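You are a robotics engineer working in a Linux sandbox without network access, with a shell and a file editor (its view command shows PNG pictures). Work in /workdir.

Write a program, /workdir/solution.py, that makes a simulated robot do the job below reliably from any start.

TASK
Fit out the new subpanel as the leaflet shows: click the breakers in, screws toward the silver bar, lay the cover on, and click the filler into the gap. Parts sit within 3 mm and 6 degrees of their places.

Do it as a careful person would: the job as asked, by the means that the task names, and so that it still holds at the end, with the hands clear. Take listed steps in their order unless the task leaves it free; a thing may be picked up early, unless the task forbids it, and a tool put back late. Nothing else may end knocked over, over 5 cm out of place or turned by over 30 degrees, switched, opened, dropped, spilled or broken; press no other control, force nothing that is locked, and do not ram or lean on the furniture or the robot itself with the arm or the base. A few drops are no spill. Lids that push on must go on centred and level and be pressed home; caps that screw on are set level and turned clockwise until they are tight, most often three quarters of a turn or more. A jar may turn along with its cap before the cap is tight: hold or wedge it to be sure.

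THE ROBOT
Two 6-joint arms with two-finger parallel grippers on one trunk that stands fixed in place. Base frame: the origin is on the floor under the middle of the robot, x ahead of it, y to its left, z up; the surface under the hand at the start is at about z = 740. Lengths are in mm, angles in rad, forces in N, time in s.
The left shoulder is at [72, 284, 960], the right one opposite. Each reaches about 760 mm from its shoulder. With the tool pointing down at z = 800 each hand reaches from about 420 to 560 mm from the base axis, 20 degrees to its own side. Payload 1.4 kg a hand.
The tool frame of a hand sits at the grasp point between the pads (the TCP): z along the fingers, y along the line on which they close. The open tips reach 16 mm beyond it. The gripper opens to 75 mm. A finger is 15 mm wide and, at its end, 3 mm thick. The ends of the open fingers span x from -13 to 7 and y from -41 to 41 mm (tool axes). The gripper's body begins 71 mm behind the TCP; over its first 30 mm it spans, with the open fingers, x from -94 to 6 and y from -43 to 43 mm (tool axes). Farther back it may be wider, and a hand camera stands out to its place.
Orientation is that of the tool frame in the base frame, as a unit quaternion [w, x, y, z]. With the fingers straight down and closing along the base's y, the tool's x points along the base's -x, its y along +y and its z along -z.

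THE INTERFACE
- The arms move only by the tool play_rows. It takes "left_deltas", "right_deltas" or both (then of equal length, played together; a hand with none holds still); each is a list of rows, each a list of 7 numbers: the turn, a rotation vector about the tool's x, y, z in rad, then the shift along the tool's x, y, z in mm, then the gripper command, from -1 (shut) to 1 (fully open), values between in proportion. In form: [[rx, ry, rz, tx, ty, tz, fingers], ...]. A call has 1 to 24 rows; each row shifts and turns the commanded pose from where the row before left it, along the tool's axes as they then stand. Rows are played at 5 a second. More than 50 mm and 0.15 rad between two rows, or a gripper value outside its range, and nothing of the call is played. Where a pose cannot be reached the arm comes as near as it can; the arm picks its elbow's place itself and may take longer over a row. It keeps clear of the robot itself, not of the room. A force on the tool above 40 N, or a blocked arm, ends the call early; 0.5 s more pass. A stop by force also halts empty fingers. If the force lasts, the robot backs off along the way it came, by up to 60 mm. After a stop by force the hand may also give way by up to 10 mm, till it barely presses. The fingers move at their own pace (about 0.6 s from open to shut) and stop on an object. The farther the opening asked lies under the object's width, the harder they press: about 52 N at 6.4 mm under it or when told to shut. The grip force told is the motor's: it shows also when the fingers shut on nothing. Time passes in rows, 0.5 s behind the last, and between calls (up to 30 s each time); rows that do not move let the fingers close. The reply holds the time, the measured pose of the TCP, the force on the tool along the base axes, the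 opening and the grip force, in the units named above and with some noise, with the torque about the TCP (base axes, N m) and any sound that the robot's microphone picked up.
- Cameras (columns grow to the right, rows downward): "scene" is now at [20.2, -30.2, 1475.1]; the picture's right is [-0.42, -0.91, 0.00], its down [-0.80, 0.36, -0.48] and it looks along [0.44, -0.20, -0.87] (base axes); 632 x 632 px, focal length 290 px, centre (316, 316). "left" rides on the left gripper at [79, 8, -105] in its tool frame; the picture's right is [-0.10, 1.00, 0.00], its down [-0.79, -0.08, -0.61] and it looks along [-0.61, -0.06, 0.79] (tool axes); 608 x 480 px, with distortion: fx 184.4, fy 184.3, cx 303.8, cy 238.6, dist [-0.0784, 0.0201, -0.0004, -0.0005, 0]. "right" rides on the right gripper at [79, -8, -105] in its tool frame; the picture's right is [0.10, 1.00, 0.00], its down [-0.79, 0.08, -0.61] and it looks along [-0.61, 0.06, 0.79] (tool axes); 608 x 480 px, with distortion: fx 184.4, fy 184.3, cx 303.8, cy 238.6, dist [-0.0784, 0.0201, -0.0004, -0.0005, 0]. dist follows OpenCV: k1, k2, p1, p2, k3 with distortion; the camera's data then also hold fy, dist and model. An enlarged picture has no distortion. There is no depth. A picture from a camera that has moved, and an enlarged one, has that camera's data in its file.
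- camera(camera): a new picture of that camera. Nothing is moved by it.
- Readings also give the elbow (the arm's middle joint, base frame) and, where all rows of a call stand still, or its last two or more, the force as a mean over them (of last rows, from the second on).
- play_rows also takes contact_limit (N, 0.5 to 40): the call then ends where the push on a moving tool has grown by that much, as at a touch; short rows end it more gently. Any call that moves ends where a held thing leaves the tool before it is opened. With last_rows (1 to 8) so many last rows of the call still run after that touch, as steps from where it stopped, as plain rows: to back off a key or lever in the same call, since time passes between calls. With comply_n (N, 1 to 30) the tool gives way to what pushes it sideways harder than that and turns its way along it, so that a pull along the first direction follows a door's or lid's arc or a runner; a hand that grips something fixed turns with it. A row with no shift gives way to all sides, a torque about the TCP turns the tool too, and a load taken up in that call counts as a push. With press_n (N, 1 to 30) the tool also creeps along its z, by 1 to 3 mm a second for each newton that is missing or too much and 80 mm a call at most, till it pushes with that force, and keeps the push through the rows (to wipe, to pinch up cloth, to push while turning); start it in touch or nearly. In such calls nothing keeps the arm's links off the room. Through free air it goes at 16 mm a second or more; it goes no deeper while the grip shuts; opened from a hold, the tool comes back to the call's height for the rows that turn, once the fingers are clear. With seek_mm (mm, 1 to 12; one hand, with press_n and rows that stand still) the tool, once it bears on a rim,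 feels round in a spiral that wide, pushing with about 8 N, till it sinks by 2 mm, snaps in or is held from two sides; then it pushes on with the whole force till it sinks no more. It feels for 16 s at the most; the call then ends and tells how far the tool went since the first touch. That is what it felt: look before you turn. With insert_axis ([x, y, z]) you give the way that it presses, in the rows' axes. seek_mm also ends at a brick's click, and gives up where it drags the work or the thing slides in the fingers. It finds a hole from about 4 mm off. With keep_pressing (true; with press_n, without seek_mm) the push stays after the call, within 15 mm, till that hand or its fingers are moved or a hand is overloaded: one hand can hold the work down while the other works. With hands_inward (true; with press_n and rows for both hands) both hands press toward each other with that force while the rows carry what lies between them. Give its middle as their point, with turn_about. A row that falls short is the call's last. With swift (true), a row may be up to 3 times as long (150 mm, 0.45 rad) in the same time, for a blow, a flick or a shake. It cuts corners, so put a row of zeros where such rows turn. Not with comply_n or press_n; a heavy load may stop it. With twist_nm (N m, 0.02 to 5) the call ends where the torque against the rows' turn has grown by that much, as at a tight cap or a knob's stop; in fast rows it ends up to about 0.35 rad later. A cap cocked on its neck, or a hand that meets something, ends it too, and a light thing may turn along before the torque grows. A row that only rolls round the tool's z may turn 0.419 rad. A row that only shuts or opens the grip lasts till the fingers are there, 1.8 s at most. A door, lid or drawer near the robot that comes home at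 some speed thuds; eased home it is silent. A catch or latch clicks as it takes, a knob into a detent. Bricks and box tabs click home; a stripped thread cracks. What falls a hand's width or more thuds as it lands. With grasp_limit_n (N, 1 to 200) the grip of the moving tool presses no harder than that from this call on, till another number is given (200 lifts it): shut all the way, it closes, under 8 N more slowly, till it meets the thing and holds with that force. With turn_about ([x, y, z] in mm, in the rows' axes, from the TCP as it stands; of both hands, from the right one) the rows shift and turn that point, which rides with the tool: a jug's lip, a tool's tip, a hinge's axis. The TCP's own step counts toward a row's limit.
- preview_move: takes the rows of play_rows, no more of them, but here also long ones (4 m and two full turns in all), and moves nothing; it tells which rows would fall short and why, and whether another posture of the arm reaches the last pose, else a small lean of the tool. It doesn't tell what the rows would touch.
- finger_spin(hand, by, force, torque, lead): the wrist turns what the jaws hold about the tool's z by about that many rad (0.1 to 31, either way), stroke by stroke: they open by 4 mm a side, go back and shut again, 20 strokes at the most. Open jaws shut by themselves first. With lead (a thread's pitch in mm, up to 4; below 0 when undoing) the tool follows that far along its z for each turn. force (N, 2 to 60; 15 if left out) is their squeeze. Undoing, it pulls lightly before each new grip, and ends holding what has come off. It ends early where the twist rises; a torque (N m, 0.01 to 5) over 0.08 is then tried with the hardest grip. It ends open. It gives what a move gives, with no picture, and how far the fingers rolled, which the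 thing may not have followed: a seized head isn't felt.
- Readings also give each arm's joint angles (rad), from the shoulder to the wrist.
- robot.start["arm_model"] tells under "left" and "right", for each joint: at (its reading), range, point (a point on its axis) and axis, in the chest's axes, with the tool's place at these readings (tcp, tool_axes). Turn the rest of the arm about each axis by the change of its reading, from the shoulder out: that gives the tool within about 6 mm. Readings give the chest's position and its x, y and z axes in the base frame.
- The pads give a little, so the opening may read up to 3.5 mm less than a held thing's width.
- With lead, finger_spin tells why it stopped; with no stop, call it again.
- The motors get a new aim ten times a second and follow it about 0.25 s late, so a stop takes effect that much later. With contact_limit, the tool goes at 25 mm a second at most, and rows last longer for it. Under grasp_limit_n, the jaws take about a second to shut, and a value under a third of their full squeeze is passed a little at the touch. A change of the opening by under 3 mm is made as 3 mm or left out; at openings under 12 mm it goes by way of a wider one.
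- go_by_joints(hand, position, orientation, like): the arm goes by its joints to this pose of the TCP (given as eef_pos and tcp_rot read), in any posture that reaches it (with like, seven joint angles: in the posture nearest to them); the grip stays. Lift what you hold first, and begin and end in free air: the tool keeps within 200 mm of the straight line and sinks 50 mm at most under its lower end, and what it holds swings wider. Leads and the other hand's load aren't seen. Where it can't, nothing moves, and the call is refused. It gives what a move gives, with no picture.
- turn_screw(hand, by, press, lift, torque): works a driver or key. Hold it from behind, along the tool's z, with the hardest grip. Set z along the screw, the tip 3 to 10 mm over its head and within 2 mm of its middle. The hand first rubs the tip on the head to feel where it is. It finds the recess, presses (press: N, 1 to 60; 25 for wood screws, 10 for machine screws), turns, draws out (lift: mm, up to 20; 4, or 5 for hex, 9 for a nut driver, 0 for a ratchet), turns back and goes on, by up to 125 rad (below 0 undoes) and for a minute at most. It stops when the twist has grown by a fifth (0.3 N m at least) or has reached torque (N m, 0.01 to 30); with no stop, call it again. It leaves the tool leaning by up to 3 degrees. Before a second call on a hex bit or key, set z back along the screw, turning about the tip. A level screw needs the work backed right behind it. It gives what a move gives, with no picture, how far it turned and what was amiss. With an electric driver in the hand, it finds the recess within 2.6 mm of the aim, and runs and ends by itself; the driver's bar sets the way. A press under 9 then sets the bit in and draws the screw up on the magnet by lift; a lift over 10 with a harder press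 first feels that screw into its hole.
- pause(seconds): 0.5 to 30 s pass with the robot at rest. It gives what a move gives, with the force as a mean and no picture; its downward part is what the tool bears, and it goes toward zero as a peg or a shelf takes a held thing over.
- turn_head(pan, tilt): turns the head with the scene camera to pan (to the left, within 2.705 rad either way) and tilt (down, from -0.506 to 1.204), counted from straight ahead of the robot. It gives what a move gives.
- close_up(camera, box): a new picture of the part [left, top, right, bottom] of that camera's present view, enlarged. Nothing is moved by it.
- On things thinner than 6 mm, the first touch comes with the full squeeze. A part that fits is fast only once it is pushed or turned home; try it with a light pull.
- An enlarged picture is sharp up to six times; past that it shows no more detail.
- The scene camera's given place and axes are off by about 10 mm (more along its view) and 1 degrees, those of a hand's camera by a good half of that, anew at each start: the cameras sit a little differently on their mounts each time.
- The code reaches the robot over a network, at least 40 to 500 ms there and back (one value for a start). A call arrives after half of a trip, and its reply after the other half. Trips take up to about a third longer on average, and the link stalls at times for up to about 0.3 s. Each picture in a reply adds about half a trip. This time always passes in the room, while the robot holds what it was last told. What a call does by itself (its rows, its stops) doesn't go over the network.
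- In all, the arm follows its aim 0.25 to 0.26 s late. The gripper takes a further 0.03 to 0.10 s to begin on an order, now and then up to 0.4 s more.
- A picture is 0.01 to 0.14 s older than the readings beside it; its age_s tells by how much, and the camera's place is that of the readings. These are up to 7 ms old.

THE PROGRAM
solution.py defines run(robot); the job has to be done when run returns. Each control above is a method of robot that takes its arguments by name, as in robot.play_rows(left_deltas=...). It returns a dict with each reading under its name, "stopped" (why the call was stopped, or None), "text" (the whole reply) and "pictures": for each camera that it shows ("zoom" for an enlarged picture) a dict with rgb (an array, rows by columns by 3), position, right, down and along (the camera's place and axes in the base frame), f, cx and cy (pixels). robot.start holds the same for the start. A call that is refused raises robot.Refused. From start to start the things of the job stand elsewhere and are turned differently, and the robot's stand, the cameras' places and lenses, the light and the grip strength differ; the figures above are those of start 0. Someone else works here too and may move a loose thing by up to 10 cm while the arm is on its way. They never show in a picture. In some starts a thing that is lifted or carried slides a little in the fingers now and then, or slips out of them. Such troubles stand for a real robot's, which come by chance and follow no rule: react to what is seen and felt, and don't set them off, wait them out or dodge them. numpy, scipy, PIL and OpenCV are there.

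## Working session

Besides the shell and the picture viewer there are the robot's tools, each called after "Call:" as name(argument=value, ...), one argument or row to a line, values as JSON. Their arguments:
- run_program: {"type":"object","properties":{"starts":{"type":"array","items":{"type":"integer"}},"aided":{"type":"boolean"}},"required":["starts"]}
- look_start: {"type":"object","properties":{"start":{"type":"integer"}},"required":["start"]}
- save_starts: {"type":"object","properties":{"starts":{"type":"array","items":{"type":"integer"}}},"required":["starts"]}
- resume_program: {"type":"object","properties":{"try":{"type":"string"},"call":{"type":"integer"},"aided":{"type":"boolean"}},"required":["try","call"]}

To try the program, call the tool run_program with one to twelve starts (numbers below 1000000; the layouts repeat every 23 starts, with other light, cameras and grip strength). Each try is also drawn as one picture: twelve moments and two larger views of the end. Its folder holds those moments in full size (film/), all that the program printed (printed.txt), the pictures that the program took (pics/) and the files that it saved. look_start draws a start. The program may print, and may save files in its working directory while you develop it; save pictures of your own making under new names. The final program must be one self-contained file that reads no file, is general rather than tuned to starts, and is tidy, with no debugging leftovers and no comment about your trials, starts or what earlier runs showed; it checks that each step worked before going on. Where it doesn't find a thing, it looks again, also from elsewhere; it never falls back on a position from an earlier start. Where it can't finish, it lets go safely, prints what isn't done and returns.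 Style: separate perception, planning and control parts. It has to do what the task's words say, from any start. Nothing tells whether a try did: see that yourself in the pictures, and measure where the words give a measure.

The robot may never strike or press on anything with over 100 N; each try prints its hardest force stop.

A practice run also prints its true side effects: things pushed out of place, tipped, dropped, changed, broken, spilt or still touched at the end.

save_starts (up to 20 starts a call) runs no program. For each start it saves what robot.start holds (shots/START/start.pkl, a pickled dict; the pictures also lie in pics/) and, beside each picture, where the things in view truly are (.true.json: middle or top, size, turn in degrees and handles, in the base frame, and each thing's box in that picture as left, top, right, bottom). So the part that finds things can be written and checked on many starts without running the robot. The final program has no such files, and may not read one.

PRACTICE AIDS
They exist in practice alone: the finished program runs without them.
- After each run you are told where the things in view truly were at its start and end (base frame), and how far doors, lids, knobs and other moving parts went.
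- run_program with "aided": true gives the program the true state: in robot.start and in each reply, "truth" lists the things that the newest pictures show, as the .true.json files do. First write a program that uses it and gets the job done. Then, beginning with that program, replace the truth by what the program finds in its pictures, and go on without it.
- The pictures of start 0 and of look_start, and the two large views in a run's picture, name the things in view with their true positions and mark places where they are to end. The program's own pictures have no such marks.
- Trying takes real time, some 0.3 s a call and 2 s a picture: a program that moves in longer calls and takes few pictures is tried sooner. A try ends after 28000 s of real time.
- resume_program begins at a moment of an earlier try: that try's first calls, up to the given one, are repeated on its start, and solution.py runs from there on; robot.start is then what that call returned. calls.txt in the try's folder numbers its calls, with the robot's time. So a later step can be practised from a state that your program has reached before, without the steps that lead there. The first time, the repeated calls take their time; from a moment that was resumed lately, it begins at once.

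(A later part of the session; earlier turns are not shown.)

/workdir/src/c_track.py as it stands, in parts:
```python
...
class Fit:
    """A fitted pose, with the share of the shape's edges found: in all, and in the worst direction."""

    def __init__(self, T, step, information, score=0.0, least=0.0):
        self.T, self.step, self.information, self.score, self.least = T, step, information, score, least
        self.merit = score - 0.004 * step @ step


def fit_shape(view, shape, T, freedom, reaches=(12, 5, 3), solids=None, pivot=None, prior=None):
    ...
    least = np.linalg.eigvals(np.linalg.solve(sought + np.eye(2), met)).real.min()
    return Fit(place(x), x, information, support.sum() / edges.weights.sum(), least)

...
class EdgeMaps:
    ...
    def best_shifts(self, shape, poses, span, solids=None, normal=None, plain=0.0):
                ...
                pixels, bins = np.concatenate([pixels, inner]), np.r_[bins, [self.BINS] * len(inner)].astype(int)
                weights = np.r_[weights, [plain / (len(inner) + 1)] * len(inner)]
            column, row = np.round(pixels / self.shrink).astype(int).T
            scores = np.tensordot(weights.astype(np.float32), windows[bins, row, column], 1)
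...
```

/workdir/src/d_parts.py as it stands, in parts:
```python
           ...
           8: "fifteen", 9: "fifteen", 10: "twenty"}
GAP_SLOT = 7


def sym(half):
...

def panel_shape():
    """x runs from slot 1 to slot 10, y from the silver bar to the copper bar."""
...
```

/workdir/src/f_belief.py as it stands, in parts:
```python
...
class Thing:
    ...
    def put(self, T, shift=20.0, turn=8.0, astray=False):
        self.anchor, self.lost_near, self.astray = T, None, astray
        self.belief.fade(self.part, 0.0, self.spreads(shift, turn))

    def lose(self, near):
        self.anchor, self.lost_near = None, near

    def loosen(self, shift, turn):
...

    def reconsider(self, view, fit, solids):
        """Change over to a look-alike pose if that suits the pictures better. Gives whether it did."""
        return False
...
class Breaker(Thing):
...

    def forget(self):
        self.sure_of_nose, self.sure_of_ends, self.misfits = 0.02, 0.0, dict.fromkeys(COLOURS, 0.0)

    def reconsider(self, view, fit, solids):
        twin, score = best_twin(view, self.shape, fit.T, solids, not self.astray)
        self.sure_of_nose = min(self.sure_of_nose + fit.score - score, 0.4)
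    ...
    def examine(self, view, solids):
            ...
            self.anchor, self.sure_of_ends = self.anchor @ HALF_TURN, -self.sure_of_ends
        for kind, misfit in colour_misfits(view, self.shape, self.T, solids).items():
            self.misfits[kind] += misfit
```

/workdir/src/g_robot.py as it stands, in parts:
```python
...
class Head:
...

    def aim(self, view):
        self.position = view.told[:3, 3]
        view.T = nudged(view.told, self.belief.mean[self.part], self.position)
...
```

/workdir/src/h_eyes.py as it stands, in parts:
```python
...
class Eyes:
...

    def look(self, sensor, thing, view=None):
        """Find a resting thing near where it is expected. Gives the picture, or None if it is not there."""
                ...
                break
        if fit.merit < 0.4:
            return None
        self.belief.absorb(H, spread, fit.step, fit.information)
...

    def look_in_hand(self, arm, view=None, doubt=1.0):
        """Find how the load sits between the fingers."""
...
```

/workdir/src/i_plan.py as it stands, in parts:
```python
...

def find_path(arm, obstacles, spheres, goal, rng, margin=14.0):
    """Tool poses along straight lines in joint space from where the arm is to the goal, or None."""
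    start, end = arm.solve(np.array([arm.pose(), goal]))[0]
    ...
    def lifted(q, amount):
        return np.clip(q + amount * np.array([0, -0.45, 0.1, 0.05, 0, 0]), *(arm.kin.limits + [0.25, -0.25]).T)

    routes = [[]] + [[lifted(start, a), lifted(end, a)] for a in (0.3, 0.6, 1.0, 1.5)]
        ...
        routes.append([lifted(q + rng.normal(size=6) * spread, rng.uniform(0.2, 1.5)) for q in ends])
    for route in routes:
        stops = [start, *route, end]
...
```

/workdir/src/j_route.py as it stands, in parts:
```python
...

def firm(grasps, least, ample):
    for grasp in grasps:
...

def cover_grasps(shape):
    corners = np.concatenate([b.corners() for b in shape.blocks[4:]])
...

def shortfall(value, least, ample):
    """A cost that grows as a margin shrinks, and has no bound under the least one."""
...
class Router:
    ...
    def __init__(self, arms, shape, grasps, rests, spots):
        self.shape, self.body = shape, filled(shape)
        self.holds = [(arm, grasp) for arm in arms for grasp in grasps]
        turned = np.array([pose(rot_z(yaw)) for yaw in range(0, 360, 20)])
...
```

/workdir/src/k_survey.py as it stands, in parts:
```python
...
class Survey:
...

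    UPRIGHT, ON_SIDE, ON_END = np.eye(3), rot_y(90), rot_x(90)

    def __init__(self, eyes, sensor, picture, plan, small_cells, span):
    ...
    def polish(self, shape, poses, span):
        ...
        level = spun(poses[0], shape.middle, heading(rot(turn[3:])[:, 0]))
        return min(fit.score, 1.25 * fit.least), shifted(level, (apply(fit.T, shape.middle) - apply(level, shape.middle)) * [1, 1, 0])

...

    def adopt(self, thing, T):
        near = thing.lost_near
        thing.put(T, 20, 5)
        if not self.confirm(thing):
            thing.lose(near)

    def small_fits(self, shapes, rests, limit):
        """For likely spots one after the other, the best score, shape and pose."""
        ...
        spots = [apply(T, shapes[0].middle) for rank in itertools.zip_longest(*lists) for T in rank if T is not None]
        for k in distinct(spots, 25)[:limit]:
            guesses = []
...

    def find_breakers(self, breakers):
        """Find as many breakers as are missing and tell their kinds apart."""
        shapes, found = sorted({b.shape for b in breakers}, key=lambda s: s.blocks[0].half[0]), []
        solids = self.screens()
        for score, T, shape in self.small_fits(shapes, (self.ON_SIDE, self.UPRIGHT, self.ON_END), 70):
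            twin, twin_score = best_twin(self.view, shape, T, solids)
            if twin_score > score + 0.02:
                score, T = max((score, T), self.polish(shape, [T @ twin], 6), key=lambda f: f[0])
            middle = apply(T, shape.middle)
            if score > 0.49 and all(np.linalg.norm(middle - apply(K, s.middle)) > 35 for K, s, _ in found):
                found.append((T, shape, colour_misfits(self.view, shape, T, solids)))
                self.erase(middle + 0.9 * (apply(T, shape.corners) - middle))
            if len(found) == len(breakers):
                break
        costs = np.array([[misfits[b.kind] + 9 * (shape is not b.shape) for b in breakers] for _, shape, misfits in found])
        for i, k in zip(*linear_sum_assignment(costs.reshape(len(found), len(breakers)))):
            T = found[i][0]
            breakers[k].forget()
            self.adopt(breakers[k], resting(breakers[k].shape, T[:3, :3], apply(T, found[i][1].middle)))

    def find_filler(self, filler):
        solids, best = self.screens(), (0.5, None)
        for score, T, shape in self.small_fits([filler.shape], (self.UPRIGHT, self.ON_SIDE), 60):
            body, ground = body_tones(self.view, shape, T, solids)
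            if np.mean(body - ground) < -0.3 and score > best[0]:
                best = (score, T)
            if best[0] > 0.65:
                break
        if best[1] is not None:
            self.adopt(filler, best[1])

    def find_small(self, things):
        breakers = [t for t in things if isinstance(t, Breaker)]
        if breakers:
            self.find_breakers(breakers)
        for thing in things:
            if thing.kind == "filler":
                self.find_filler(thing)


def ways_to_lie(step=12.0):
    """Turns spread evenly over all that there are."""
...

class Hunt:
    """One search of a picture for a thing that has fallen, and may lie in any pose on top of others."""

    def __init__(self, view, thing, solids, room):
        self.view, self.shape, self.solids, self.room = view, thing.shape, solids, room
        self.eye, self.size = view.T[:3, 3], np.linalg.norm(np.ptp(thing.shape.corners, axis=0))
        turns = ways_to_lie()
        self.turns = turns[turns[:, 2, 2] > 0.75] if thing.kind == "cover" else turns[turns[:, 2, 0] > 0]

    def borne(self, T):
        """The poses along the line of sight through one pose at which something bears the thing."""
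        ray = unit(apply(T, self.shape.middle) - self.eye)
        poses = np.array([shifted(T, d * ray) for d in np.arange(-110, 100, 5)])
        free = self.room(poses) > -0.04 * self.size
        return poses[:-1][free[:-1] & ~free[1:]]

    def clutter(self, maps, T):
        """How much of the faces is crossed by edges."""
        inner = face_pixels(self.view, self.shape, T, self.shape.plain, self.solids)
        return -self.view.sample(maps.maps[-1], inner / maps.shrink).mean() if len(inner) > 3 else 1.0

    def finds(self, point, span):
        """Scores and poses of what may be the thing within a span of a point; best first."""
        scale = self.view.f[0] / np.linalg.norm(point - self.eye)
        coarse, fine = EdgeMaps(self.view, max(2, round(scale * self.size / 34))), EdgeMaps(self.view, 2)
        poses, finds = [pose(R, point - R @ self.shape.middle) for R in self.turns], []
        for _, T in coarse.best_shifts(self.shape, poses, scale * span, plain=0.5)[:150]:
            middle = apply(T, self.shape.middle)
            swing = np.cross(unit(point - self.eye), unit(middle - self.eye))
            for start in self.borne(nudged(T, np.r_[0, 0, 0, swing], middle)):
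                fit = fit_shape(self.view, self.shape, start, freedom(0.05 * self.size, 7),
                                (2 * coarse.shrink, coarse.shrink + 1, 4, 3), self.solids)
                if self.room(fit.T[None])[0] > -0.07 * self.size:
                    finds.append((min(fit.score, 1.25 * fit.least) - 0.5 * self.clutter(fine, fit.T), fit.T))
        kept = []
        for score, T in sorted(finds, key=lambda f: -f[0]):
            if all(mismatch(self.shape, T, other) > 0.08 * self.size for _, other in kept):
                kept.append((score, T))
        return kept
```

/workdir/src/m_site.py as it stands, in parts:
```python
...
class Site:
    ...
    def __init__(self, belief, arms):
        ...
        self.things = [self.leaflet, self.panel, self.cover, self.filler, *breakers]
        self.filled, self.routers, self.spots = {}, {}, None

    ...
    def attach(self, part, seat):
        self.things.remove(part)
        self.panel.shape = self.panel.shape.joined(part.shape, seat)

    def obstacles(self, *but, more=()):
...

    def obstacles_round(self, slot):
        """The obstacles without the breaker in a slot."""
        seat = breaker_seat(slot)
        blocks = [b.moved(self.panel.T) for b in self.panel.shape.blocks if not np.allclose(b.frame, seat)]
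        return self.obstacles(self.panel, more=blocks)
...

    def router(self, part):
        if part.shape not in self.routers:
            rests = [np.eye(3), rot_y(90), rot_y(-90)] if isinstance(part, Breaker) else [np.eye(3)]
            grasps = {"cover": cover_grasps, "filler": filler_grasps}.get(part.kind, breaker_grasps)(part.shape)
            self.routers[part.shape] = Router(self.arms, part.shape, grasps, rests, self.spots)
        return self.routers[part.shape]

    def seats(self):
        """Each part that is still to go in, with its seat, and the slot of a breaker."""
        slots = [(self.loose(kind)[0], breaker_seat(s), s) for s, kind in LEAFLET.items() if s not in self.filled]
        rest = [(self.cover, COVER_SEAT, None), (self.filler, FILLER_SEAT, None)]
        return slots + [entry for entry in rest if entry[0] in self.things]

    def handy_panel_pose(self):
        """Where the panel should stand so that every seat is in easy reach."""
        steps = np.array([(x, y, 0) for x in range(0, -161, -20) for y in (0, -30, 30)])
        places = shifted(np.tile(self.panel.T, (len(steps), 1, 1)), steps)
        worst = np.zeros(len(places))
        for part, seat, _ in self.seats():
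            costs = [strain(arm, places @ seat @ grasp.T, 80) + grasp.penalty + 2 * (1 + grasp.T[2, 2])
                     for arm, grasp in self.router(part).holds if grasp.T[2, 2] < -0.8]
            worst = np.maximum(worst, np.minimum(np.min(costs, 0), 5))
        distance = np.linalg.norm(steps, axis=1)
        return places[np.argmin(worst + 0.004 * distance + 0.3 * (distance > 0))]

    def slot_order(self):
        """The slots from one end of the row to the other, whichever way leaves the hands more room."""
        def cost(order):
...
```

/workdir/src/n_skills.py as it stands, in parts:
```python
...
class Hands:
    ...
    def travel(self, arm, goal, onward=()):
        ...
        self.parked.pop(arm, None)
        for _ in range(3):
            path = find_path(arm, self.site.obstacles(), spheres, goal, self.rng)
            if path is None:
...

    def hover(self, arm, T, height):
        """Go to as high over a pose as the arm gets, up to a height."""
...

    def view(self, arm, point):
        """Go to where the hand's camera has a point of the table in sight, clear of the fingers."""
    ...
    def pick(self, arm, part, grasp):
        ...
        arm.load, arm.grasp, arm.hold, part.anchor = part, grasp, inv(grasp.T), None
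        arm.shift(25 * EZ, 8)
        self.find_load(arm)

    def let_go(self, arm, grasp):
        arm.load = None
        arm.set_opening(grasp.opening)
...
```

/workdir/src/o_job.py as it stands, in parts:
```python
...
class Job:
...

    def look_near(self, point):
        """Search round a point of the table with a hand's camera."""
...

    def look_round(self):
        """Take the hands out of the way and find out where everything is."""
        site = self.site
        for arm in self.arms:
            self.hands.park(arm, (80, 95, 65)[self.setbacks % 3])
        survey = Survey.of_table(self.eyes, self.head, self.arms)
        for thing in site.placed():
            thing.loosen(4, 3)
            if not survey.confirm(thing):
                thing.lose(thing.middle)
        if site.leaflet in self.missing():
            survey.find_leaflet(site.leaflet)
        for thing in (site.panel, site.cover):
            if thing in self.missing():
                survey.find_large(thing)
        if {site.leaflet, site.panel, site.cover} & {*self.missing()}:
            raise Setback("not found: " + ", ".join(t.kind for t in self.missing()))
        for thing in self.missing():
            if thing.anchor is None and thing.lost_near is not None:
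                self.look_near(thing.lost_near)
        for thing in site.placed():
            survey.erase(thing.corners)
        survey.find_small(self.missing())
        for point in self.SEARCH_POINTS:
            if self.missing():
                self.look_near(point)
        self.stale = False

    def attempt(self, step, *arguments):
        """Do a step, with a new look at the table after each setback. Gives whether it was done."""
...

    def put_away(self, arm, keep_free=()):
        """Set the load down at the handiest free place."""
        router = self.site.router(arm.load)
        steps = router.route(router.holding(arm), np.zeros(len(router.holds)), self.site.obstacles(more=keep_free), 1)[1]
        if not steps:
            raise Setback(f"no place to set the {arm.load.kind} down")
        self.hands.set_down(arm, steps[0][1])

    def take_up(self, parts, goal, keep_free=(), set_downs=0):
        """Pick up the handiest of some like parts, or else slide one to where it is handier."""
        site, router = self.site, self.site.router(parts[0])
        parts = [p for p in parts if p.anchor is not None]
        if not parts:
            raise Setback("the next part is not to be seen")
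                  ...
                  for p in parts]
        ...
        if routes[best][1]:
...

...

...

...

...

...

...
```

View /workdir/tmp/a.png

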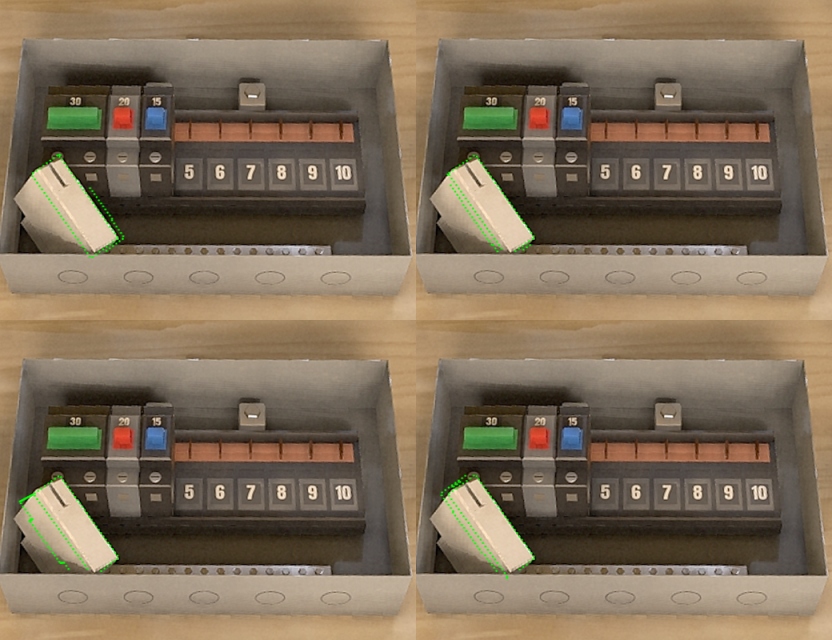

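```bash
cd /workdir; python - <<'E'
s=open('tmp/t1.py').read().split("t0=time.time()")[0]
s+='''
h=Hunt(v,G,moved_solids(P.shape.solids,f.T,1.),lambda poses:ob.room(poses,body))
Image.fromarray(cv2.resize(gam(v.rgb,.8)[270:450,60:240],None,fx=4,fy=4,interpolation=cv2.INTER_CUBIC)).save('tmp/b.png')
R0=ways_to_lie(); R0=R0[(R0[:,2,2]<-.3)&(R0[:,2,0]>0)]
c=np.array([426,70,780.]); ps=[pose(R,c-R@G.shape.middle) for R in R0]
em=EdgeMaps(v,4); L=em.best_shifts(G.shape,ps,24)
out=[]
for k,(sc,T) in enumerate(L[:200]):
    q=fit_shape(v,G.shape,T,freedom(5,7),(8,5,4,3),h.solids); n=Edges(v,G.shape,q.T,3,h.solids).weights.sum()
    out.append((n*(q.score-.3),k,sc,q.score,n,h.clutter(EdgeMaps(v,2),q.T) if q.score>.45 else 1,h.room(q.T[None])[0],q.T))
out.sort(key=lambda o:-o[0])
for o in out[:8]: print(np.array(o[:7]),apply(o[7],G.shape.middle),o[7][2,:3])
tile([draw(v,G.shape,o[7],solids=h.solids,scale=2)[540:900,120:480] for o in out[:3]],'tmp/a.png',3)
'''
open('tmp/t2.py','w').write(s)
E
python tmp/t2.py
```

```text
0.74739894520937 [468.97 -43.06 725.21]
[48.35 52.    0.35  0.86 86.84  0.23  3.04] [417.29  73.82 782.85] [ 0.35  0.32 -0.88]
[ 48.15 180.     0.29   0.85  86.9    0.23   3.04] [417.45  73.88 782.5 ] [ 0.35  0.32 -0.88]
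[47.86 19.    0.38  0.85 86.3   0.23  3.08] [417.58  73.9  782.5 ] [ 0.35  0.32 -0.88]
[38.33 39.    0.36  0.76 83.99  0.23 -0.28] [422.14  76.35 781.63] [ 0.32  0.44 -0.84]
[35.86 68.    0.33  0.73 83.35  0.25 -1.  ] [423.46  77.18 781.78] [ 0.31  0.48 -0.82]
[32.23 93.    0.32  0.68 85.13  0.24 -3.75] [425.13  72.48 776.22] [ 0.23  0.37 -0.9 ]
[28.15 16.    0.39  0.63 84.75  0.24 -5.23] [428.07  74.48 777.35] [ 0.21  0.47 -0.85]
[27.07 12.    0.39  0.59 91.82  0.35 -5.54] [430.06  75.87 778.07] [ 0.15  0.65 -0.75]
```

View /workdir/tmp/a.png

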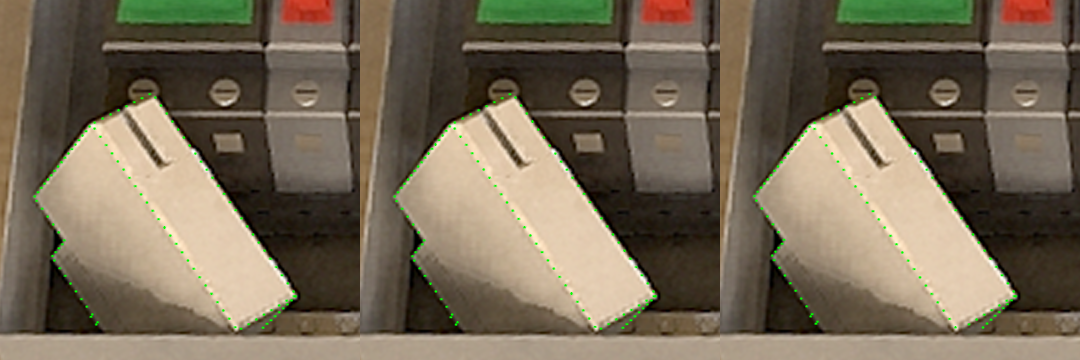

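```bash
cd /workdir; python - <<'E'
exec(open('tmp/ed.py').read())
# --- Fit: evidence
sub('src/c_track.py','''    def __init__(self, T, step, information, score=0.0, least=0.0):
        self.T, self.step, self.information, self.score, self.least = T, step, information, score, least
        self.merit = score - 0.004 * step @ step
''','''    def __init__(self, T, step, information, score=0.0, least=0.0, sought=0.0):
        self.T, self.step, self.information, self.score = T, step, information, score
        self.merit = score - 0.004 * step @ step
        self.quality = min(score, 1.25 * least)
        self.evidence = (self.quality - 0.35) * sought
''')
sub('src/c_track.py',"support.sum() / edges.weights.sum(), least)","support.sum() / edges.weights.sum(), least, edges.weights.sum())")
sub('src/c_track.py','''"""A fitted pose, with the share of the shape's edges found: in all, and in the worst direction."""''','''"""A fitted pose. Its score is the share of the shape's edges found; its quality needs that in every direction."""''')
sub('src/c_track.py','''                weights = np.r_[weights, [plain / (len(inner) + 1)] * len(inner)]
''','''                weights = np.r_[weights, [plain / (len(inner) + 1)] * len(inner)]
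''')
sub('src/k_survey.py',"return min(fit.score, 1.25 * fit.least), shifted","return fit.quality, shifted")
sub('tmp/dev.py',"fit.least","fit.quality")
# --- Thing
sub('src/f_belief.py',"self.anchor, self.lost_near, self.astray = T, None, astray","self.anchor, self.astray = T, astray")
sub('src/f_belief.py','''    def lose(self, near):
        self.anchor, self.lost_near = None, near
''','''    def lose(self, near=None):
        self.anchor, self.lost_near = None, self.lost_near if near is None else near
''')
sub('src/f_belief.py','''    def reconsider(self, view, fit, solids):
        """Change''','''    def forget(self):
        """Drop what was learnt by reconsider and examine."""

    def reconsider(self, view, fit, solids):
        """Change''')
sub('src/f_belief.py','''        for kind, misfit in colour_misfits(view, self.shape, self.T, solids).items():
            self.misfits[kind] += misfit''','''        if not self.astray:
            for kind, misfit in colour_misfits(view, self.shape, self.T, solids).items():
                self.misfits[kind] += misfit''')
# --- Eyes
sub('src/h_eyes.py','''    def look(self, sensor, thing, view=None):''','''    def look(self, sensor, thing, view=None, least=0.4):''')
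sub('src/h_eyes.py',"        if fit.merit < 0.4:\n","        if fit.merit < least:\n")
sub('src/h_eyes.py','''    def look_in_hand(''','''    def choose(self, arm, thing, finds):
        """Of some (score, pose) finds at one spot, put a thing at the one that a hand's camera bears out best."""
        view = self.shoot(arm, apply(finds[0][1], thing.shape.corners), 45)
        solids, totals = self.screens(arm, view, thing), []
        for score, T in finds:
            thing.put(T, 8, 5, astray=True)
            fit = self.best_fit(view, thing.shape, T, self.belief.relation(arm, thing, RESTING)[1], thing.middle, solids)
            totals.append(score + fit.quality)
        T = finds[int(np.argmax(totals))][1]
        level = levelled(thing.shape, T)
        thing.put(T if level is None else level, 8, 5, astray=level is None)
        thing.forget()
        return view if max(totals) > 1.05 else None

    def look_in_hand(''')
sub('src/d_parts.py','''def panel_shape():''','''def levelled(shape, T):
    """The pose flat on the table that T is close to, or None."""
    up = np.round(T[2, :3])
    if np.abs(up).sum() != 1:
        return None
    level = resting(shape, T[:3, :3] @ rot(np.cross(up, T[2, :3])), apply(T, shape.middle))
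    return level if gap(T, level)[1] < 4 and abs((apply(T, shape.middle) - apply(level, shape.middle))[2]) < 12 else None


def panel_shape():''')
# --- Survey
between('src/k_survey.py','    def adopt(self','    def small_fits','''    def adopt(self, thing, T):
        thing.put(T, 20, 5)
        thing.forget()
        if not self.confirm(thing):
            thing.lose()

''')
sub('src/k_survey.py',"        for k in distinct(spots, 25)[:limit]:","        spots = [spot for spot in spots if spot[0] > self.NEAREST]\n        for k in distinct(spots, 25)[:limit]:")
sub('src/k_survey.py',"    UPRIGHT, ON_SIDE, ON_END = np.eye(3), rot_y(90), rot_x(90)\n","    NEAREST, POOR, GOOD = 200, 0.48, 0.62\n")
between('src/k_survey.py','    def find_breakers(','def ways_to_lie','''    def find_breakers(self, breakers):
        """Find as many breakers as are missing and tell their kinds apart. Gives those in doubt."""
        shapes, found = sorted({b.shape for b in breakers}, key=lambda s: s.blocks[0].half[0]), []
        solids, doubtful = self.screens(), []
        for score, T, shape in self.small_fits(shapes, (ON_SIDE, UPRIGHT, ON_END), 70):
            twin, twin_score = best_twin(self.view, shape, T, solids)
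            if twin_score > score + 0.02:
                score, T = max((score, T), self.polish(shape, [T @ twin], 6), key=lambda f: f[0])
            if score > self.POOR:
                found = sorted(found + [(score, T, shape)], key=lambda f: -f[0])
                found = [found[k] for k in distinct([apply(T, s.middle) for _, T, s in found], 35)][:len(breakers)]
            if score > self.GOOD:
                middle = apply(T, shape.middle)
                self.erase(middle + 0.9 * (apply(T, shape.corners) - middle))
            if sum(f[0] > self.GOOD for f in found) == len(breakers):
                break
        costs = [colour_misfits(self.view, shape, T, solids)[b.kind] + 9 * (shape is not b.shape)
                 for _, T, shape in found for b in breakers]
        for i, k in zip(*linear_sum_assignment(np.reshape(costs, (len(found), len(breakers))))):
            score, T, shape = found[i]
            self.adopt(breakers[k], resting(breakers[k].shape, T[:3, :3], apply(T, shape.middle)))
            if score < self.GOOD:
                doubtful.append(breakers[k])
        return doubtful

    def find_filler(self, filler):
        solids, best = self.screens(), (self.POOR, None)
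        for score, T, shape in self.small_fits([filler.shape], (UPRIGHT, ON_SIDE, UPSIDE_DOWN), 60):
            body, ground = body_tones(self.view, shape, T, solids)
            if np.mean(body - ground) < -0.3 and score > best[0]:
                best = (score, T)
            if best[0] > self.GOOD + 0.05:
                break
        if best[1] is not None:
            self.adopt(filler, best[1])
        return [filler] if best[0] < self.GOOD else []

    def find_small(self, things):
        """Find some breakers and the filler. Gives those that were found but are in doubt."""
        breakers = [t for t in things if isinstance(t, Breaker)]
        doubtful = self.find_breakers(breakers) if breakers else []
        for thing in things:
            if thing.kind == "filler":
                doubtful += self.find_filler(thing)
        return [t for t in doubtful if t.anchor is not None]


''')
sub('src/d_parts.py',"GAP_SLOT = 7\n","GAP_SLOT = 7\nUPRIGHT, ON_SIDE, ON_END, UPSIDE_DOWN = np.eye(3), rot_y(90), rot_x(90), rot_x(180)\n")
between('src/k_survey.py','class Hunt:',None,'''class Hunt:
    """One search of a picture for a thing that has fallen, and may lie in any pose on top of others."""

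    def __init__(self, view, thing, solids, room):
        self.view, self.shape, self.solids, self.room = view, thing.shape, solids, room
        self.eye, self.size = view.T[:3, 3], np.linalg.norm(np.ptp(thing.shape.corners, axis=0))
        turns = ways_to_lie()
        self.turns = turns[turns[:, 2, 2] > 0.75] if thing.kind == "cover" else turns[turns[:, 2, 0] > 0]

    def borne(self, T):
        """The poses along the line of sight through one pose at which something bears the thing."""
        ray = unit(apply(T, self.shape.middle) - self.eye)
        poses = np.array([shifted(T, d * ray) for d in np.arange(-110, 100, 5)])
        free = self.room(poses) > -0.05 * self.size
        return poses[:-1][free[:-1] & ~free[1:]]

    def refine(self, starts, reaches):
        """The fits from some poses that leave the thing clear of the others, each only once; best first."""
        fits = [fit_shape(self.view, self.shape, T, freedom(0.05 * self.size, 7), reaches, self.solids) for T in starts]
        kept = []
        for fit in sorted(fits, key=lambda f: (f.score == 0, -f.evidence))[:40]:
            if self.room(fit.T[None])[0] > -0.08 * self.size:
                if all(mismatch(self.shape, fit.T, other.T) > 0.06 * self.size for other in kept):
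                    kept.append(fit)
        return kept

    def spots(self, point, span):
        """For the spots within a span of a point where the thing may be, lists of (score, pose); best first."""
        scale = self.view.f[0] / np.linalg.norm(point - self.eye)
        maps = EdgeMaps(self.view, max(2, round(scale * self.size / 34)))
        poses = [pose(R, point - R @ self.shape.middle) for R in self.turns]
        poses = [T for _, T in maps.best_shifts(self.shape, poses, scale * span, plain=0.25)]
        middles = np.array([apply(T, self.shape.middle) for T in poses])
        swings = np.cross(unit(point - self.eye), unit(middles - self.eye))
        spots = []
        for k in distinct(middles, 0.25 * self.size)[:8]:
            near = np.flatnonzero(np.linalg.norm(middles - middles[k], axis=1) < 0.25 * self.size)[:70]
            starts = [T for i in near for T in self.borne(nudged(poses[i], np.r_[0, 0, 0, swings[i]], middles[i]))]
            reaches = (2 * maps.shrink, maps.shrink + 1, 4, 3)
            fits = self.refine([f.T for f in self.refine(starts, reaches)[:15]], reaches[1:])
            if fits and fits[0].quality > 0.45:
                spots.append(fits[:6])
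        return [[(f.quality, f.T) for f in fits] for fits in sorted(spots, key=lambda fits: -fits[0].evidence)]
''')
# --- Head
sub('src/g_robot.py','''    def aim(self, view):
        self.position''','''    def close_up(self, points):
        whole = self.link.picture("scene")
        self.aim(whole)
        view = self.link.picture("scene", zoom_box(whole, apply(inv(whole.T), points), 1 / 6))
        self.aim(view)
        return view

    def aim(self, view):
        self.position''')
# --- grasps
sub('src/j_route.py','''def firm(''','''def grasps_round(block, axis, others, inset):
    """Grasps across a block from all sides, at its corners and between them."""
    across = np.delete(np.eye(3), axis, 0)
    grasps = []
    for corner in itertools.product((-1, 0, 1), repeat=2):
        outward = np.array(corner) @ across
        for angle, flip in itertools.product(np.radians(range(0, 360, 18)), (False, True)):
            approach = np.array([np.cos(angle), np.sin(angle)]) @ across
            if approach @ unit(outward) < -0.65:
                anchor = block.middle + outward * np.maximum(block.half - inset, 0)
                grasps.append(Grasp(block, axis, approach, flip, anchor, -approach, others, 13.0))
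                grasps[-1].penalty = 0.3
    return grasps


def firm(''')
sub('src/j_route.py','''def cover_grasps(''','''def odd_breaker_grasps(shape):
    body, nose, toggle = shape.blocks
    return firm(grasps_round(body, 0, [toggle], 10) + grasps_round(body, 2, [nose, toggle], 9)[::3], 110, 200)


def cover_grasps(''')
sub('src/j_route.py','''def shortfall(''','''def odd_filler_grasps(shape):
    plug, flange, handle = shape.blocks
    grasps = leaning_grasps(handle, 1, (65, 78, 90), 17, [flange], 10)
    return firm(grasps + grasps_round(plug, 0, [handle], 6) + grasps_round(plug, 1, [flange], 6), 40, 90)


def shortfall(''')
sub('src/j_route.py',"        self.shape, self.body = shape, filled(shape)\n","        self.shape, self.body, self.grasps = shape, filled(shape), grasps\n")
between('src/m_site.py','    def router(self, part):','    def seats(','''    def router(self, part):
        if part.shape not in self.routers:
            rests = [UPRIGHT, ON_SIDE, ON_SIDE.T] if isinstance(part, Breaker) else [UPRIGHT]
            grasps = {"cover": cover_grasps, "filler": filler_grasps}.get(part.kind, breaker_grasps)(part.shape)
            self.routers[part.shape] = Router(self.arms, part.shape, grasps, rests, self.spots)
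        return self.routers[part.shape]

    def odd_router(self, part):
        """A router for a part that lies in an odd way, and the goal of getting it into one of its usual holds."""
        usual = self.router(part).grasps
        if (part.shape, "odd") not in self.routers:
            rests = [UPRIGHT, ON_SIDE, ON_SIDE.T] + ([ON_END, ON_END.T] if isinstance(part, Breaker) else [])
            grasps = (odd_breaker_grasps if isinstance(part, Breaker) else odd_filler_grasps)(part.shape)
            self.routers[part.shape, "odd"] = Router(self.arms, part.shape, usual + grasps, rests, self.spots[::3])
        router = self.routers[part.shape, "odd"]
        return router, np.array([0 if grasp in usual else np.inf for _, grasp in router.holds])

    def lies_oddly(self, part):
        usual = part.T[2, 2] > 0.9 or isinstance(part, Breaker) and abs(part.T[2, 0]) > 0.9
        return part is not self.cover and (part.astray or not usual)

    def lying_in(self, kind, seat):
        """The loose part of some kind that has fallen into a seat, if there is one."""
        fallen = [t for t in self.loose(kind) if t.anchor is not None and t.astray]
        return next((t for t in fallen if mismatch(t.shape, t.T, self.panel.T @ seat) < 4.5), None)

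''')
# --- skills
between('src/n_skills.py','    def hover(','    def view(','''    def highest(self, arm, T, height):
        """The pose as high over T as the arm gets, up to a height."""
        poses = np.array([raised(T, h) for h in np.linspace(height, 0, 7)])
        _, reach, turn, _ = arm.solve(poses)
        return poses[np.argmax((reach > 3) & (turn > 0.04))]

    def hover(self, arm, T, height):
        self.make_way(arm)
        self.travel(arm, self.highest(arm, T, height))

''')
sub('src/n_skills.py','''        arm.shift(25 * EZ, 8)
        self.find_load(arm)
''','''        arm.shift(25 * EZ, 8)
        self.find_load(arm)
        if part.astray:
            arm.follow([self.highest(arm, arm.pose(), 70)], 8)
''')
sub('src/n_skills.py',"        for _ in range(3):\n            path = find_path(arm, self.site.obstacles(), spheres, goal, self.rng)","        for detours in range(3):\n            path = find_path(arm, self.site.obstacles(), spheres, goal, self.rng, 2 * detours)")
sub('src/i_plan.py','''def find_path(arm, obstacles, spheres, goal, rng, margin=14.0):
    """Tool poses along straight lines in joint space from where the arm is to the goal, or None."""''','''def find_path(arm, obstacles, spheres, goal, rng, skip=0, margin=14.0):
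    """Tool poses along straight lines in joint space to the goal, or None. The most direct routes may be skipped."""''')
sub('src/i_plan.py','''        return np.clip(q + amount * np.array([0, -0.45, 0.1, 0.05, 0, 0]), *(arm.kin.limits + [0.25, -0.25]).T)
''','''        q = q + amount * np.array([0, -0.45, 0.1, 0.05, 0, 0])
        return np.clip(q + max(q[2] - 2.15, 0) * np.array([0, 0.4, -1, 0.4, 0, 0]), *(arm.kin.limits + [0.25, -0.25]).T)
''')
sub('src/i_plan.py',"    for route in routes:","    for route in routes[skip:]:")
# --- job
between('src/o_job.py','    def look_near(','    def look_round(','''    def viewer(self, point):
        """Bring the camera of the nearest free hand to bear on a point. Gives its arm."""
        arm = min((a for a in self.arms if a.load is None), key=lambda a: np.linalg.norm(point - a.kin.base))
        self.hands.view(arm, point)
        return arm

    def search(self, survey):
        """Find the small things that are missing, and check doubtful finds from close by."""
        for thing in survey.find_small(self.missing()):
            if self.eyes.look(self.viewer(thing.middle), thing, least=0.53) is None:
                thing.lose()

    def look_near(self, point):
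        """Search round a point of the table with a hand's camera."""
        point = np.r_[point[:2], TABLE]
        self.search(Survey.of_spot(self.eyes, self.viewer(point), point))

    def look_for_fallen(self, thing, point):
        """Search round a point for a thing that does not lie flat on the table."""
        self.park_hands()
        point, span = np.r_[point[:2], TABLE + 45], 170
        picture = self.head.close_up(padded(point[None], span + np.ptp(thing.shape.corners) / 2))
        obstacles, body = self.site.obstacles(), filled(thing.shape, 20)
        hunt = Hunt(picture, thing, self.eyes.screens(self.head, picture, thing), lambda poses: obstacles.room(poses, body))
        for finds in hunt.spots(point, span)[:3]:
            thing.put(finds[0][1], astray=True)
            arm = self.viewer(thing.middle)
            self.eyes.look(arm, self.site.panel)
            view = self.eyes.choose(arm, thing, finds)
            if view is not None and self.eyes.look(self.head, thing, picture) and self.eyes.look(arm, thing, view):
                return
            thing.lose()

    def park_hands(self):
        for arm in self.arms:
            self.hands.park(arm, (80, 95, 65)[self.setbacks % 3])

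''')
between('src/o_job.py','    def look_round(','    def attempt(','''    def look_round(self):
        """Take the hands out of the way and find out where everything is."""
        site = self.site
        self.park_hands()
        survey = Survey.of_table(self.eyes, self.head, self.arms)
        for thing in site.placed():
            thing.loosen(4, 3)
            if not survey.confirm(thing):
                thing.lose(thing.middle)
        if site.leaflet in self.missing():
            survey.find_leaflet(site.leaflet)
        for thing in (site.panel, site.cover):
            if thing in self.missing():
                survey.find_large(thing)
        if site.cover in self.missing() and site.panel.anchor is not None and site.cover.lost_near is not None:
            self.look_for_fallen(site.cover, site.cover.lost_near)
        if {site.leaflet, site.panel, site.cover} & {*self.missing()}:
            raise Setback("not found: " + ", ".join(t.kind for t in self.missing()))
        self.search(survey)
        for thing in [t for t in self.missing() if t.lost_near is not None]:
            for point in (thing.lost_near, site.panel.middle):
                if thing.anchor is None:
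                    self.look_for_fallen(thing, point)
        for point in [t.lost_near for t in self.missing() if t.lost_near is not None] + self.SEARCH_POINTS:
            if self.missing():
                self.look_near(point)
        self.stale = False

''')
between('src/o_job.py','    def put_away(','    def make_panel_handy(','''    def put_away(self, arm, keep_free=()):
        """Set the load down at the handiest free place."""
        router = self.site.router(arm.load)
        goal = np.zeros(len(router.holds))
        if arm.grasp not in router.grasps:
            router, goal = self.site.odd_router(arm.load)
        steps = router.route(router.holding(arm), goal, self.site.obstacles(more=keep_free), 1)[1]
        if not steps:
            raise Setback(f"no place to set the {arm.load.kind} down")
        self.hands.set_down(arm, steps[0][1])

    def take_up(self, parts, goal, keep_free=(), set_downs=0):
        """Pick up the handiest of some like parts, or else slide one to where it is handier."""
        site = self.site
        parts = [p for p in parts if p.anchor is not None]
        if not parts:
            raise Setback("the next part is not to be seen")
        plans = []
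        for part in parts:
            routers = [(site.router(part), goal, 0)] + ([(*site.odd_router(part), 1)] if site.lies_oddly(part) else [])
            for router, aim, extra in routers:
                start = router.costs_at(part.T, site.obstacles(part))
                cost, steps = router.route(start, aim, site.obstacles(part, more=keep_free), set_downs)
                if steps:
                    plans.append((cost + extra * (goal.min() + 0.5), part, *router.holds[steps[0][0]]))
        if plans:
            _, part, arm, grasp = min(plans, key=lambda plan: plan[0])
            return self.hands.pick(arm, part, grasp)
        wishes = {p: site.toward_hands(p) for p in parts if not p.astray}
        if not any(self.shove(p, wishes[p]) for p in sorted(wishes, key=lambda p: wishes[p](p.T[None])[0])):
            raise Setback(f"cannot get a good hold of the {parts[0].kind}")

    def fetch(self, kind, seat):
        """Get a part of some kind into a hold that suits a seat, and fallen ones out of the way. Gives the arm."""
        site = self.site
        for _ in range(30):
            self.make_panel_handy()
            site.sort_breakers()
            parts, target, arm = site.loose(kind), site.panel.T @ seat, self.hands.holder()
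            router, fallen = site.router(parts[0]), [t for t in site.placed() if t.astray]
            goal = router.costs_at(target, site.obstacles(*fallen), 80 if isinstance(parts[0], Breaker) else 55)
            if arm is None:
                if fallen and fallen[0] not in parts:
                    self.take_up(fallen[:1], np.zeros(len(site.router(fallen[0]).holds)), set_downs=1)
                else:
                    self.take_up(fallen[:1] or parts, goal)
                continue
            steps = []
            if arm.load in parts and not fallen:
                direct = workable(arm, site.obstacles(), target @ inv(arm.hold), arm.grasp.width + 6)
                steps = router.route(router.holding(arm), goal, site.obstacles(), 0 if direct else 1)[1]
            if not steps:
                self.put_away(arm)
            elif steps[0][1] is None:
                return arm
            else:
                self.hands.set_down(arm, steps[0][1])
        raise Setback(f"cannot get a good hold of the {kind}")

''')
between('src/o_job.py','    def fit_breaker(','    def clear_hands(','''    def press_again(self, part, seat):
        router = self.site.router(part)
        costs = router.costs_at(self.site.panel.T @ seat, self.site.obstacles_round(seat))
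        if np.isfinite(costs).any():
            self.hands.press_again(*router.holds[costs.argmin()], seat)

    def click_in(self, kind, seat, stages):
        """Click a part of some kind into its seat. Gives the part."""
        part = self.site.lying_in(kind, seat)
        if part is None:
            arm = self.fetch(kind, seat)
            part = arm.load
            self.hands.install(arm, seat, stages, True)
        else:
            self.site.attach(part, seat)
        return part

    def fit_breaker(self, slot):
        away = sum(np.sign(slot - other) for other in self.site.filled() if abs(other - slot) < 1.6)
        stages = [(4 * away, 85), (4 * away, 42), (2.5 * away, 16), (1.2 * away, 0)]
        self.click_in(LEAFLET[slot], breaker_seat(slot), stages)

    def secure(self):
        """If fewer clicks hold than there should be, press the parts again, the latest first."""
        clicked = [(part, seat) for part, seat in self.site.seated if part is not self.site.cover]
        for part, seat in reversed(clicked):
            if self.link.clicks < len(clicked) and (part is self.site.filler or self.site.cover in self.site.things):
                self.press_again(part, seat)
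        self.link.clicks = len(clicked)

    def lay_cover(self):
        self.hands.install(self.fetch("cover", COVER_SEAT), COVER_SEAT, [(0, 56), (0, 37), (0, 18), (0, 0)], False)

    def fit_filler(self):
        self.click_in("filler", FILLER_SEAT, [(0, 52), (0, 24), (0, 13), (0, 0)])

''')
sub('src/o_job.py','''        """Click a part of some kind into its seat. Gives the part."""
        part = self.site.lying_in(kind, seat)
        if part is None:
            arm = self.fetch(kind, seat)
            part = arm.load
            self.hands.install(arm, seat, stages, True)
        else:
            self.site.attach(part, seat)
        return part
''','''        """Click a part of some kind into its seat. One that has fallen into it is left to be pressed home."""
        if any(np.allclose(seat, taken) for _, taken in self.site.seated):
            return
        part = self.site.lying_in(kind, seat)
        if part is None:
            self.hands.install(self.fetch(kind, seat), seat, stages, True)
        else:
            self.site.attach(part, seat)
''')
sub('src/o_job.py','''        if any(np.allclose(seat, taken) for _, taken in self.site.seated):
            return
''','''        if self.site.taken(seat):
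            return
''')
sub('src/o_job.py','''    def lay_cover(self):
        self.hands.install(self.fetch("cover", COVER_SEAT), COVER_SEAT, [(0, 56), (0, 37), (0, 18), (0, 0)], False)
''','''    def lay_cover(self):
        if not self.site.taken(COVER_SEAT):
            self.hands.install(self.fetch("cover", COVER_SEAT), COVER_SEAT, [(0, 56), (0, 37), (0, 18), (0, 0)], False)
''')
between('src/o_job.py','        for slot in 2 * self.slots:','    def run(self):','''        for slot in 2 * self.slots:
            if slot not in site.filled() and self.attempt(self.fit_breaker, slot):
                self.attempt(self.secure)
        if len(site.filled()) == len(LEAFLET) and self.attempt(self.lay_cover) and self.attempt(self.fit_filler):
            self.attempt(self.secure)

''')
sub('src/m_site.py',"self.filled, self.routers, self.spots = {}, {}, None","self.seated, self.routers, self.spots = [], {}, None")
sub('src/m_site.py','''        self.panel.shape = self.panel.shape.joined(part.shape, seat)
''','''        self.seated.append((part, seat))
        self.panel.shape = self.panel.shape.joined(part.shape, seat)

    def taken(self, seat):
        return any(np.allclose(seat, other) for _, other in self.seated)

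    def filled(self):
        return [slot for slot in LEAFLET if self.taken(breaker_seat(slot))]
''')
sub('src/m_site.py','''    def obstacles_round(self, slot):
        """The obstacles without the breaker in a slot."""
        seat = breaker_seat(slot)
''','''    def obstacles_round(self, seat):
        """The obstacles without the part in a seat."""
''')
sub('src/m_site.py','''        """Each part that is still to go in, with its seat, and the slot of a breaker."""
        slots = [(self.loose(kind)[0], breaker_seat(s), s) for s, kind in LEAFLET.items() if s not in self.filled]
        rest = [(self.cover, COVER_SEAT, None), (self.filler, FILLER_SEAT, None)]
        return slots + [entry for entry in rest if entry[0] in self.things]
''','''        """The seats that are still free, each with a part for it."""
        seats = [(kind, breaker_seat(slot)) for slot, kind in LEAFLET.items()] + [("cover", COVER_SEAT), ("filler", FILLER_SEAT)]
        return [(self.loose(kind)[0], seat) for kind, seat in seats if not self.taken(seat)]
''')
sub('src/m_site.py',"for part, seat, _ in self.seats():","for part, seat in self.seats():")
sub('tmp/off.py',"; S.filled[slot]=p","")
# dev
sub('tmp/dev.py',"def look(self,sensor,thing,view=None):\n    _S['tag']=thing.kind; v=_look(self,sensor,thing,view)","def look(self,sensor,thing,view=None,least=0.4):\n    _S['tag']=thing.kind; v=_look(self,sensor,thing,view,least)")
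sub('tmp/dev.py',"def desc(g):\n","def desc(g):\n    if abs(g.T[0,1])>.9 and g.width>20: return 'W%s/%d'%(g.T[1:3,2].round(1),g.area)\n")
sub('tmp/dev.py',"_follow=Arm.follow\n",'''wrap_(Job,'look_for_fallen',lambda s,t,p:log('  look_for_fallen',t.kind,p))
_spots=Hunt.spots
def spots(self,point,span):
    t0=time.time(); job=_S['job']; r=_spots(self,point,span); _S['n']+=1; kind=[t.kind for t in job.missing() if t.shape is self.shape][0]
    t=job.link.last.get('truth') or []; t=t['things'] if isinstance(t,dict) else t
    pickle.dump(dict(rgb=self.view.rgb,f=self.view.f,centre=self.view.centre,cam=self.view.T,kind=kind,solids=self.solids,point=point,span=span,truth=[x for x in t if 'centre' in x],
        blocks=[(b.low,b.high,x.T@b.frame) for x in job.site.placed() for b in x.shape.blocks],found=r),open('h%03d.pkl'%_S['n'],'wb'))
    im=(255*(self.view.rgb/255.)**.7).astype(np.uint8).copy()
    for fs,c in zip(r,((0,255,0),(255,0,255),(0,255,255))):
        for p in Edges(self.view,self.shape,fs[0][1],3,self.solids).pixels: cv2.circle(im,tuple(np.round(p*16).astype(int)),12,c,-1,cv2.LINE_AA,4)
    cv2.imwrite('n%03d.jpg'%_S['n'],im[:,:,::-1],[1,80])
    log('    hunt #%d %.0fs'%(_S['n'],time.time()-t0),*['%.2f %s up%s'%(fs[0][0],apply(fs[0][1],self.shape.middle).round(),fs[0][1][2,:3]) for fs in r[:3]]); return r
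Hunt.spots=spots
wrap_(Eyes,'choose',lambda s,a,t,f:_S.update(tag='choose'),lambda s,r,a,t,f:log('    choose',r is not None,t.middle,t.T[2,:3],t.astray))
_follow=Arm.follow
''')
E
cat > tmp/cfg.py <<'E'
# deliberate drops over the panel, once for each seat
_rng=np.random.default_rng(int(time.time()*1000)%100000); _done=set()
_li=Hands.lower_into
def li(self,arm,seat,stages,beyond=0.0):
    key=tuple(seat[:3,3].round())
    if key not in _done:
        _done.add(key); panel=self.site.panel; k=_rng.integers(0,5)
        if k<2:
            off=np.array([_rng.uniform(-30,30),_rng.uniform(-50,50),_rng.uniform(95,150)]); self.hover(arm,panel.T@shifted(seat,off*[1,1,0]+[0,0,90])@inv(arm.hold),off[2]-90)
        else:
            off=stages[k-2]; _li(self,arm,seat,stages[:k-1])
        log('  DROP',arm.load.kind,off)
        for _ in range(2): arm.play([[0.0]*6+[1.0 if arm.grasp.width>30 else 0.3]]*3) if False else None
        g=min(2*(arm.grasp.width+10)/OPEN-1,1); self.link.call('play_rows',**{arm.side+'_deltas':[[0.0]*6+[g]]*4})
        lost,arm.load,arm.opening=arm.load,None,arm.grasp.opening; lost.lose(arm.pose()[:3,3]); raise Setback('dropped '+lost.kind)
    return _li(self,arm,seat,stages,beyond)
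Hands.lower_into=li
_w=Job.attempt
Job.SETBACKS_IN_ALL=22; Job.TRIES_PER_STEP=4
E
cat > tmp/t2.py <<'E'
exec(open('/workdir/tmp/t1.py').read().split("t0=time.time()")[0])
t0=time.time(); h=Hunt(v,G,moved_solids(P.shape.solids,f.T,1.),lambda poses:ob.room(poses,body)); F=h.spots(pt,170); print('%.0fs'%(time.time()-t0))
for fs in F: print(*['%.2f'%s for s,_ in fs],apply(fs[0][1],G.shape.middle),fs[0][1][2,:3])
exec(open('/workdir/tmp/off.py').read().split("if __name__=='__main__':\n  for")[0].split('\n',1)[1])
S=world(3); S.panel.put(f.T); 
for slot in (1.5,3,4): S.attach(S.loose(LEAFLET[slot])[0],breaker_seat(slot))
g=S.loose('ground fault')[0]; g.put(F[0][0][1],1,1,True); t0=time.time(); Ro,goal=S.odd_router(g); print(len(Ro.holds),len(Ro.places),'%.0fs'%(time.time()-t0))
st=Ro.costs_at(g.T,S.obstacles(g)); print(np.sort(st)[:8],'%.0fs'%(time.time()-t0)); c,steps=Ro.route(st,goal,S.obstacles(g)); print(c,[(Ro.holds[k][0].side,Ro.holds[k][1].T[:3,1:3].T.round(1).tolist(),None if T is None else T[2,:3]) for k,T in steps],'%.0fs'%(time.time()-t0))
p=S.filler; t0=time.time(); Ro,goal=S.odd_router(p); print(len(Ro.holds),len(Ro.places),'%.0fs'%(time.time()-t0))
for R in (ON_SIDE,UPSIDE_DOWN):
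  for yaw in (0,50,90):
    p.put(resting(p.shape,rot_z(yaw)@R,(450,-430))); st=Ro.costs_at(p.T,S.obstacles(p));c,steps=Ro.route(st,goal,S.obstacles(p)); print('%.1f'%c,[(Ro.holds[k][0].side,Ro.holds[k][1].width,Ro.holds[k][1].area,None if T is None else T[2,:3].round().tolist()) for k,T in steps],'%.0fs'%(time.time()-t0))
E
python tmp/t2.py
```

```text
0.74739894520937 [468.97 -43.06 725.21]
21s
0.68 0.68 0.51 0.53 0.48 0.47 [426.42  72.8  774.04] [ 0.23  0.37 -0.9 ]
0.52 0.40 0.41 0.39 0.38 0.37 [ 391.74 -146.64  833.86] [0.88 0.19 0.44]
342 4950 2s
[0.48 0.84 0.91  inf  inf  inf  inf  inf] 2s
inf [] 2s
318 2824 1s
1.8 [('right', np.float64(25.6), np.int64(70), [-1.0, 0.0, 0.0]), ('right', np.float64(25.6), np.int64(51), None)] 1s
1.8 [('right', np.float64(25.6), np.int64(70), [-1.0, 0.0, 0.0]), ('right', np.float64(25.6), np.int64(51), None)] 2s
1.8 [('right', np.float64(25.6), np.int64(70), [-1.0, 0.0, 0.0]), ('right', np.float64(25.6), np.int64(51), None)] 2s
inf [] 2s
inf [] 2s
inf [] 2s
```

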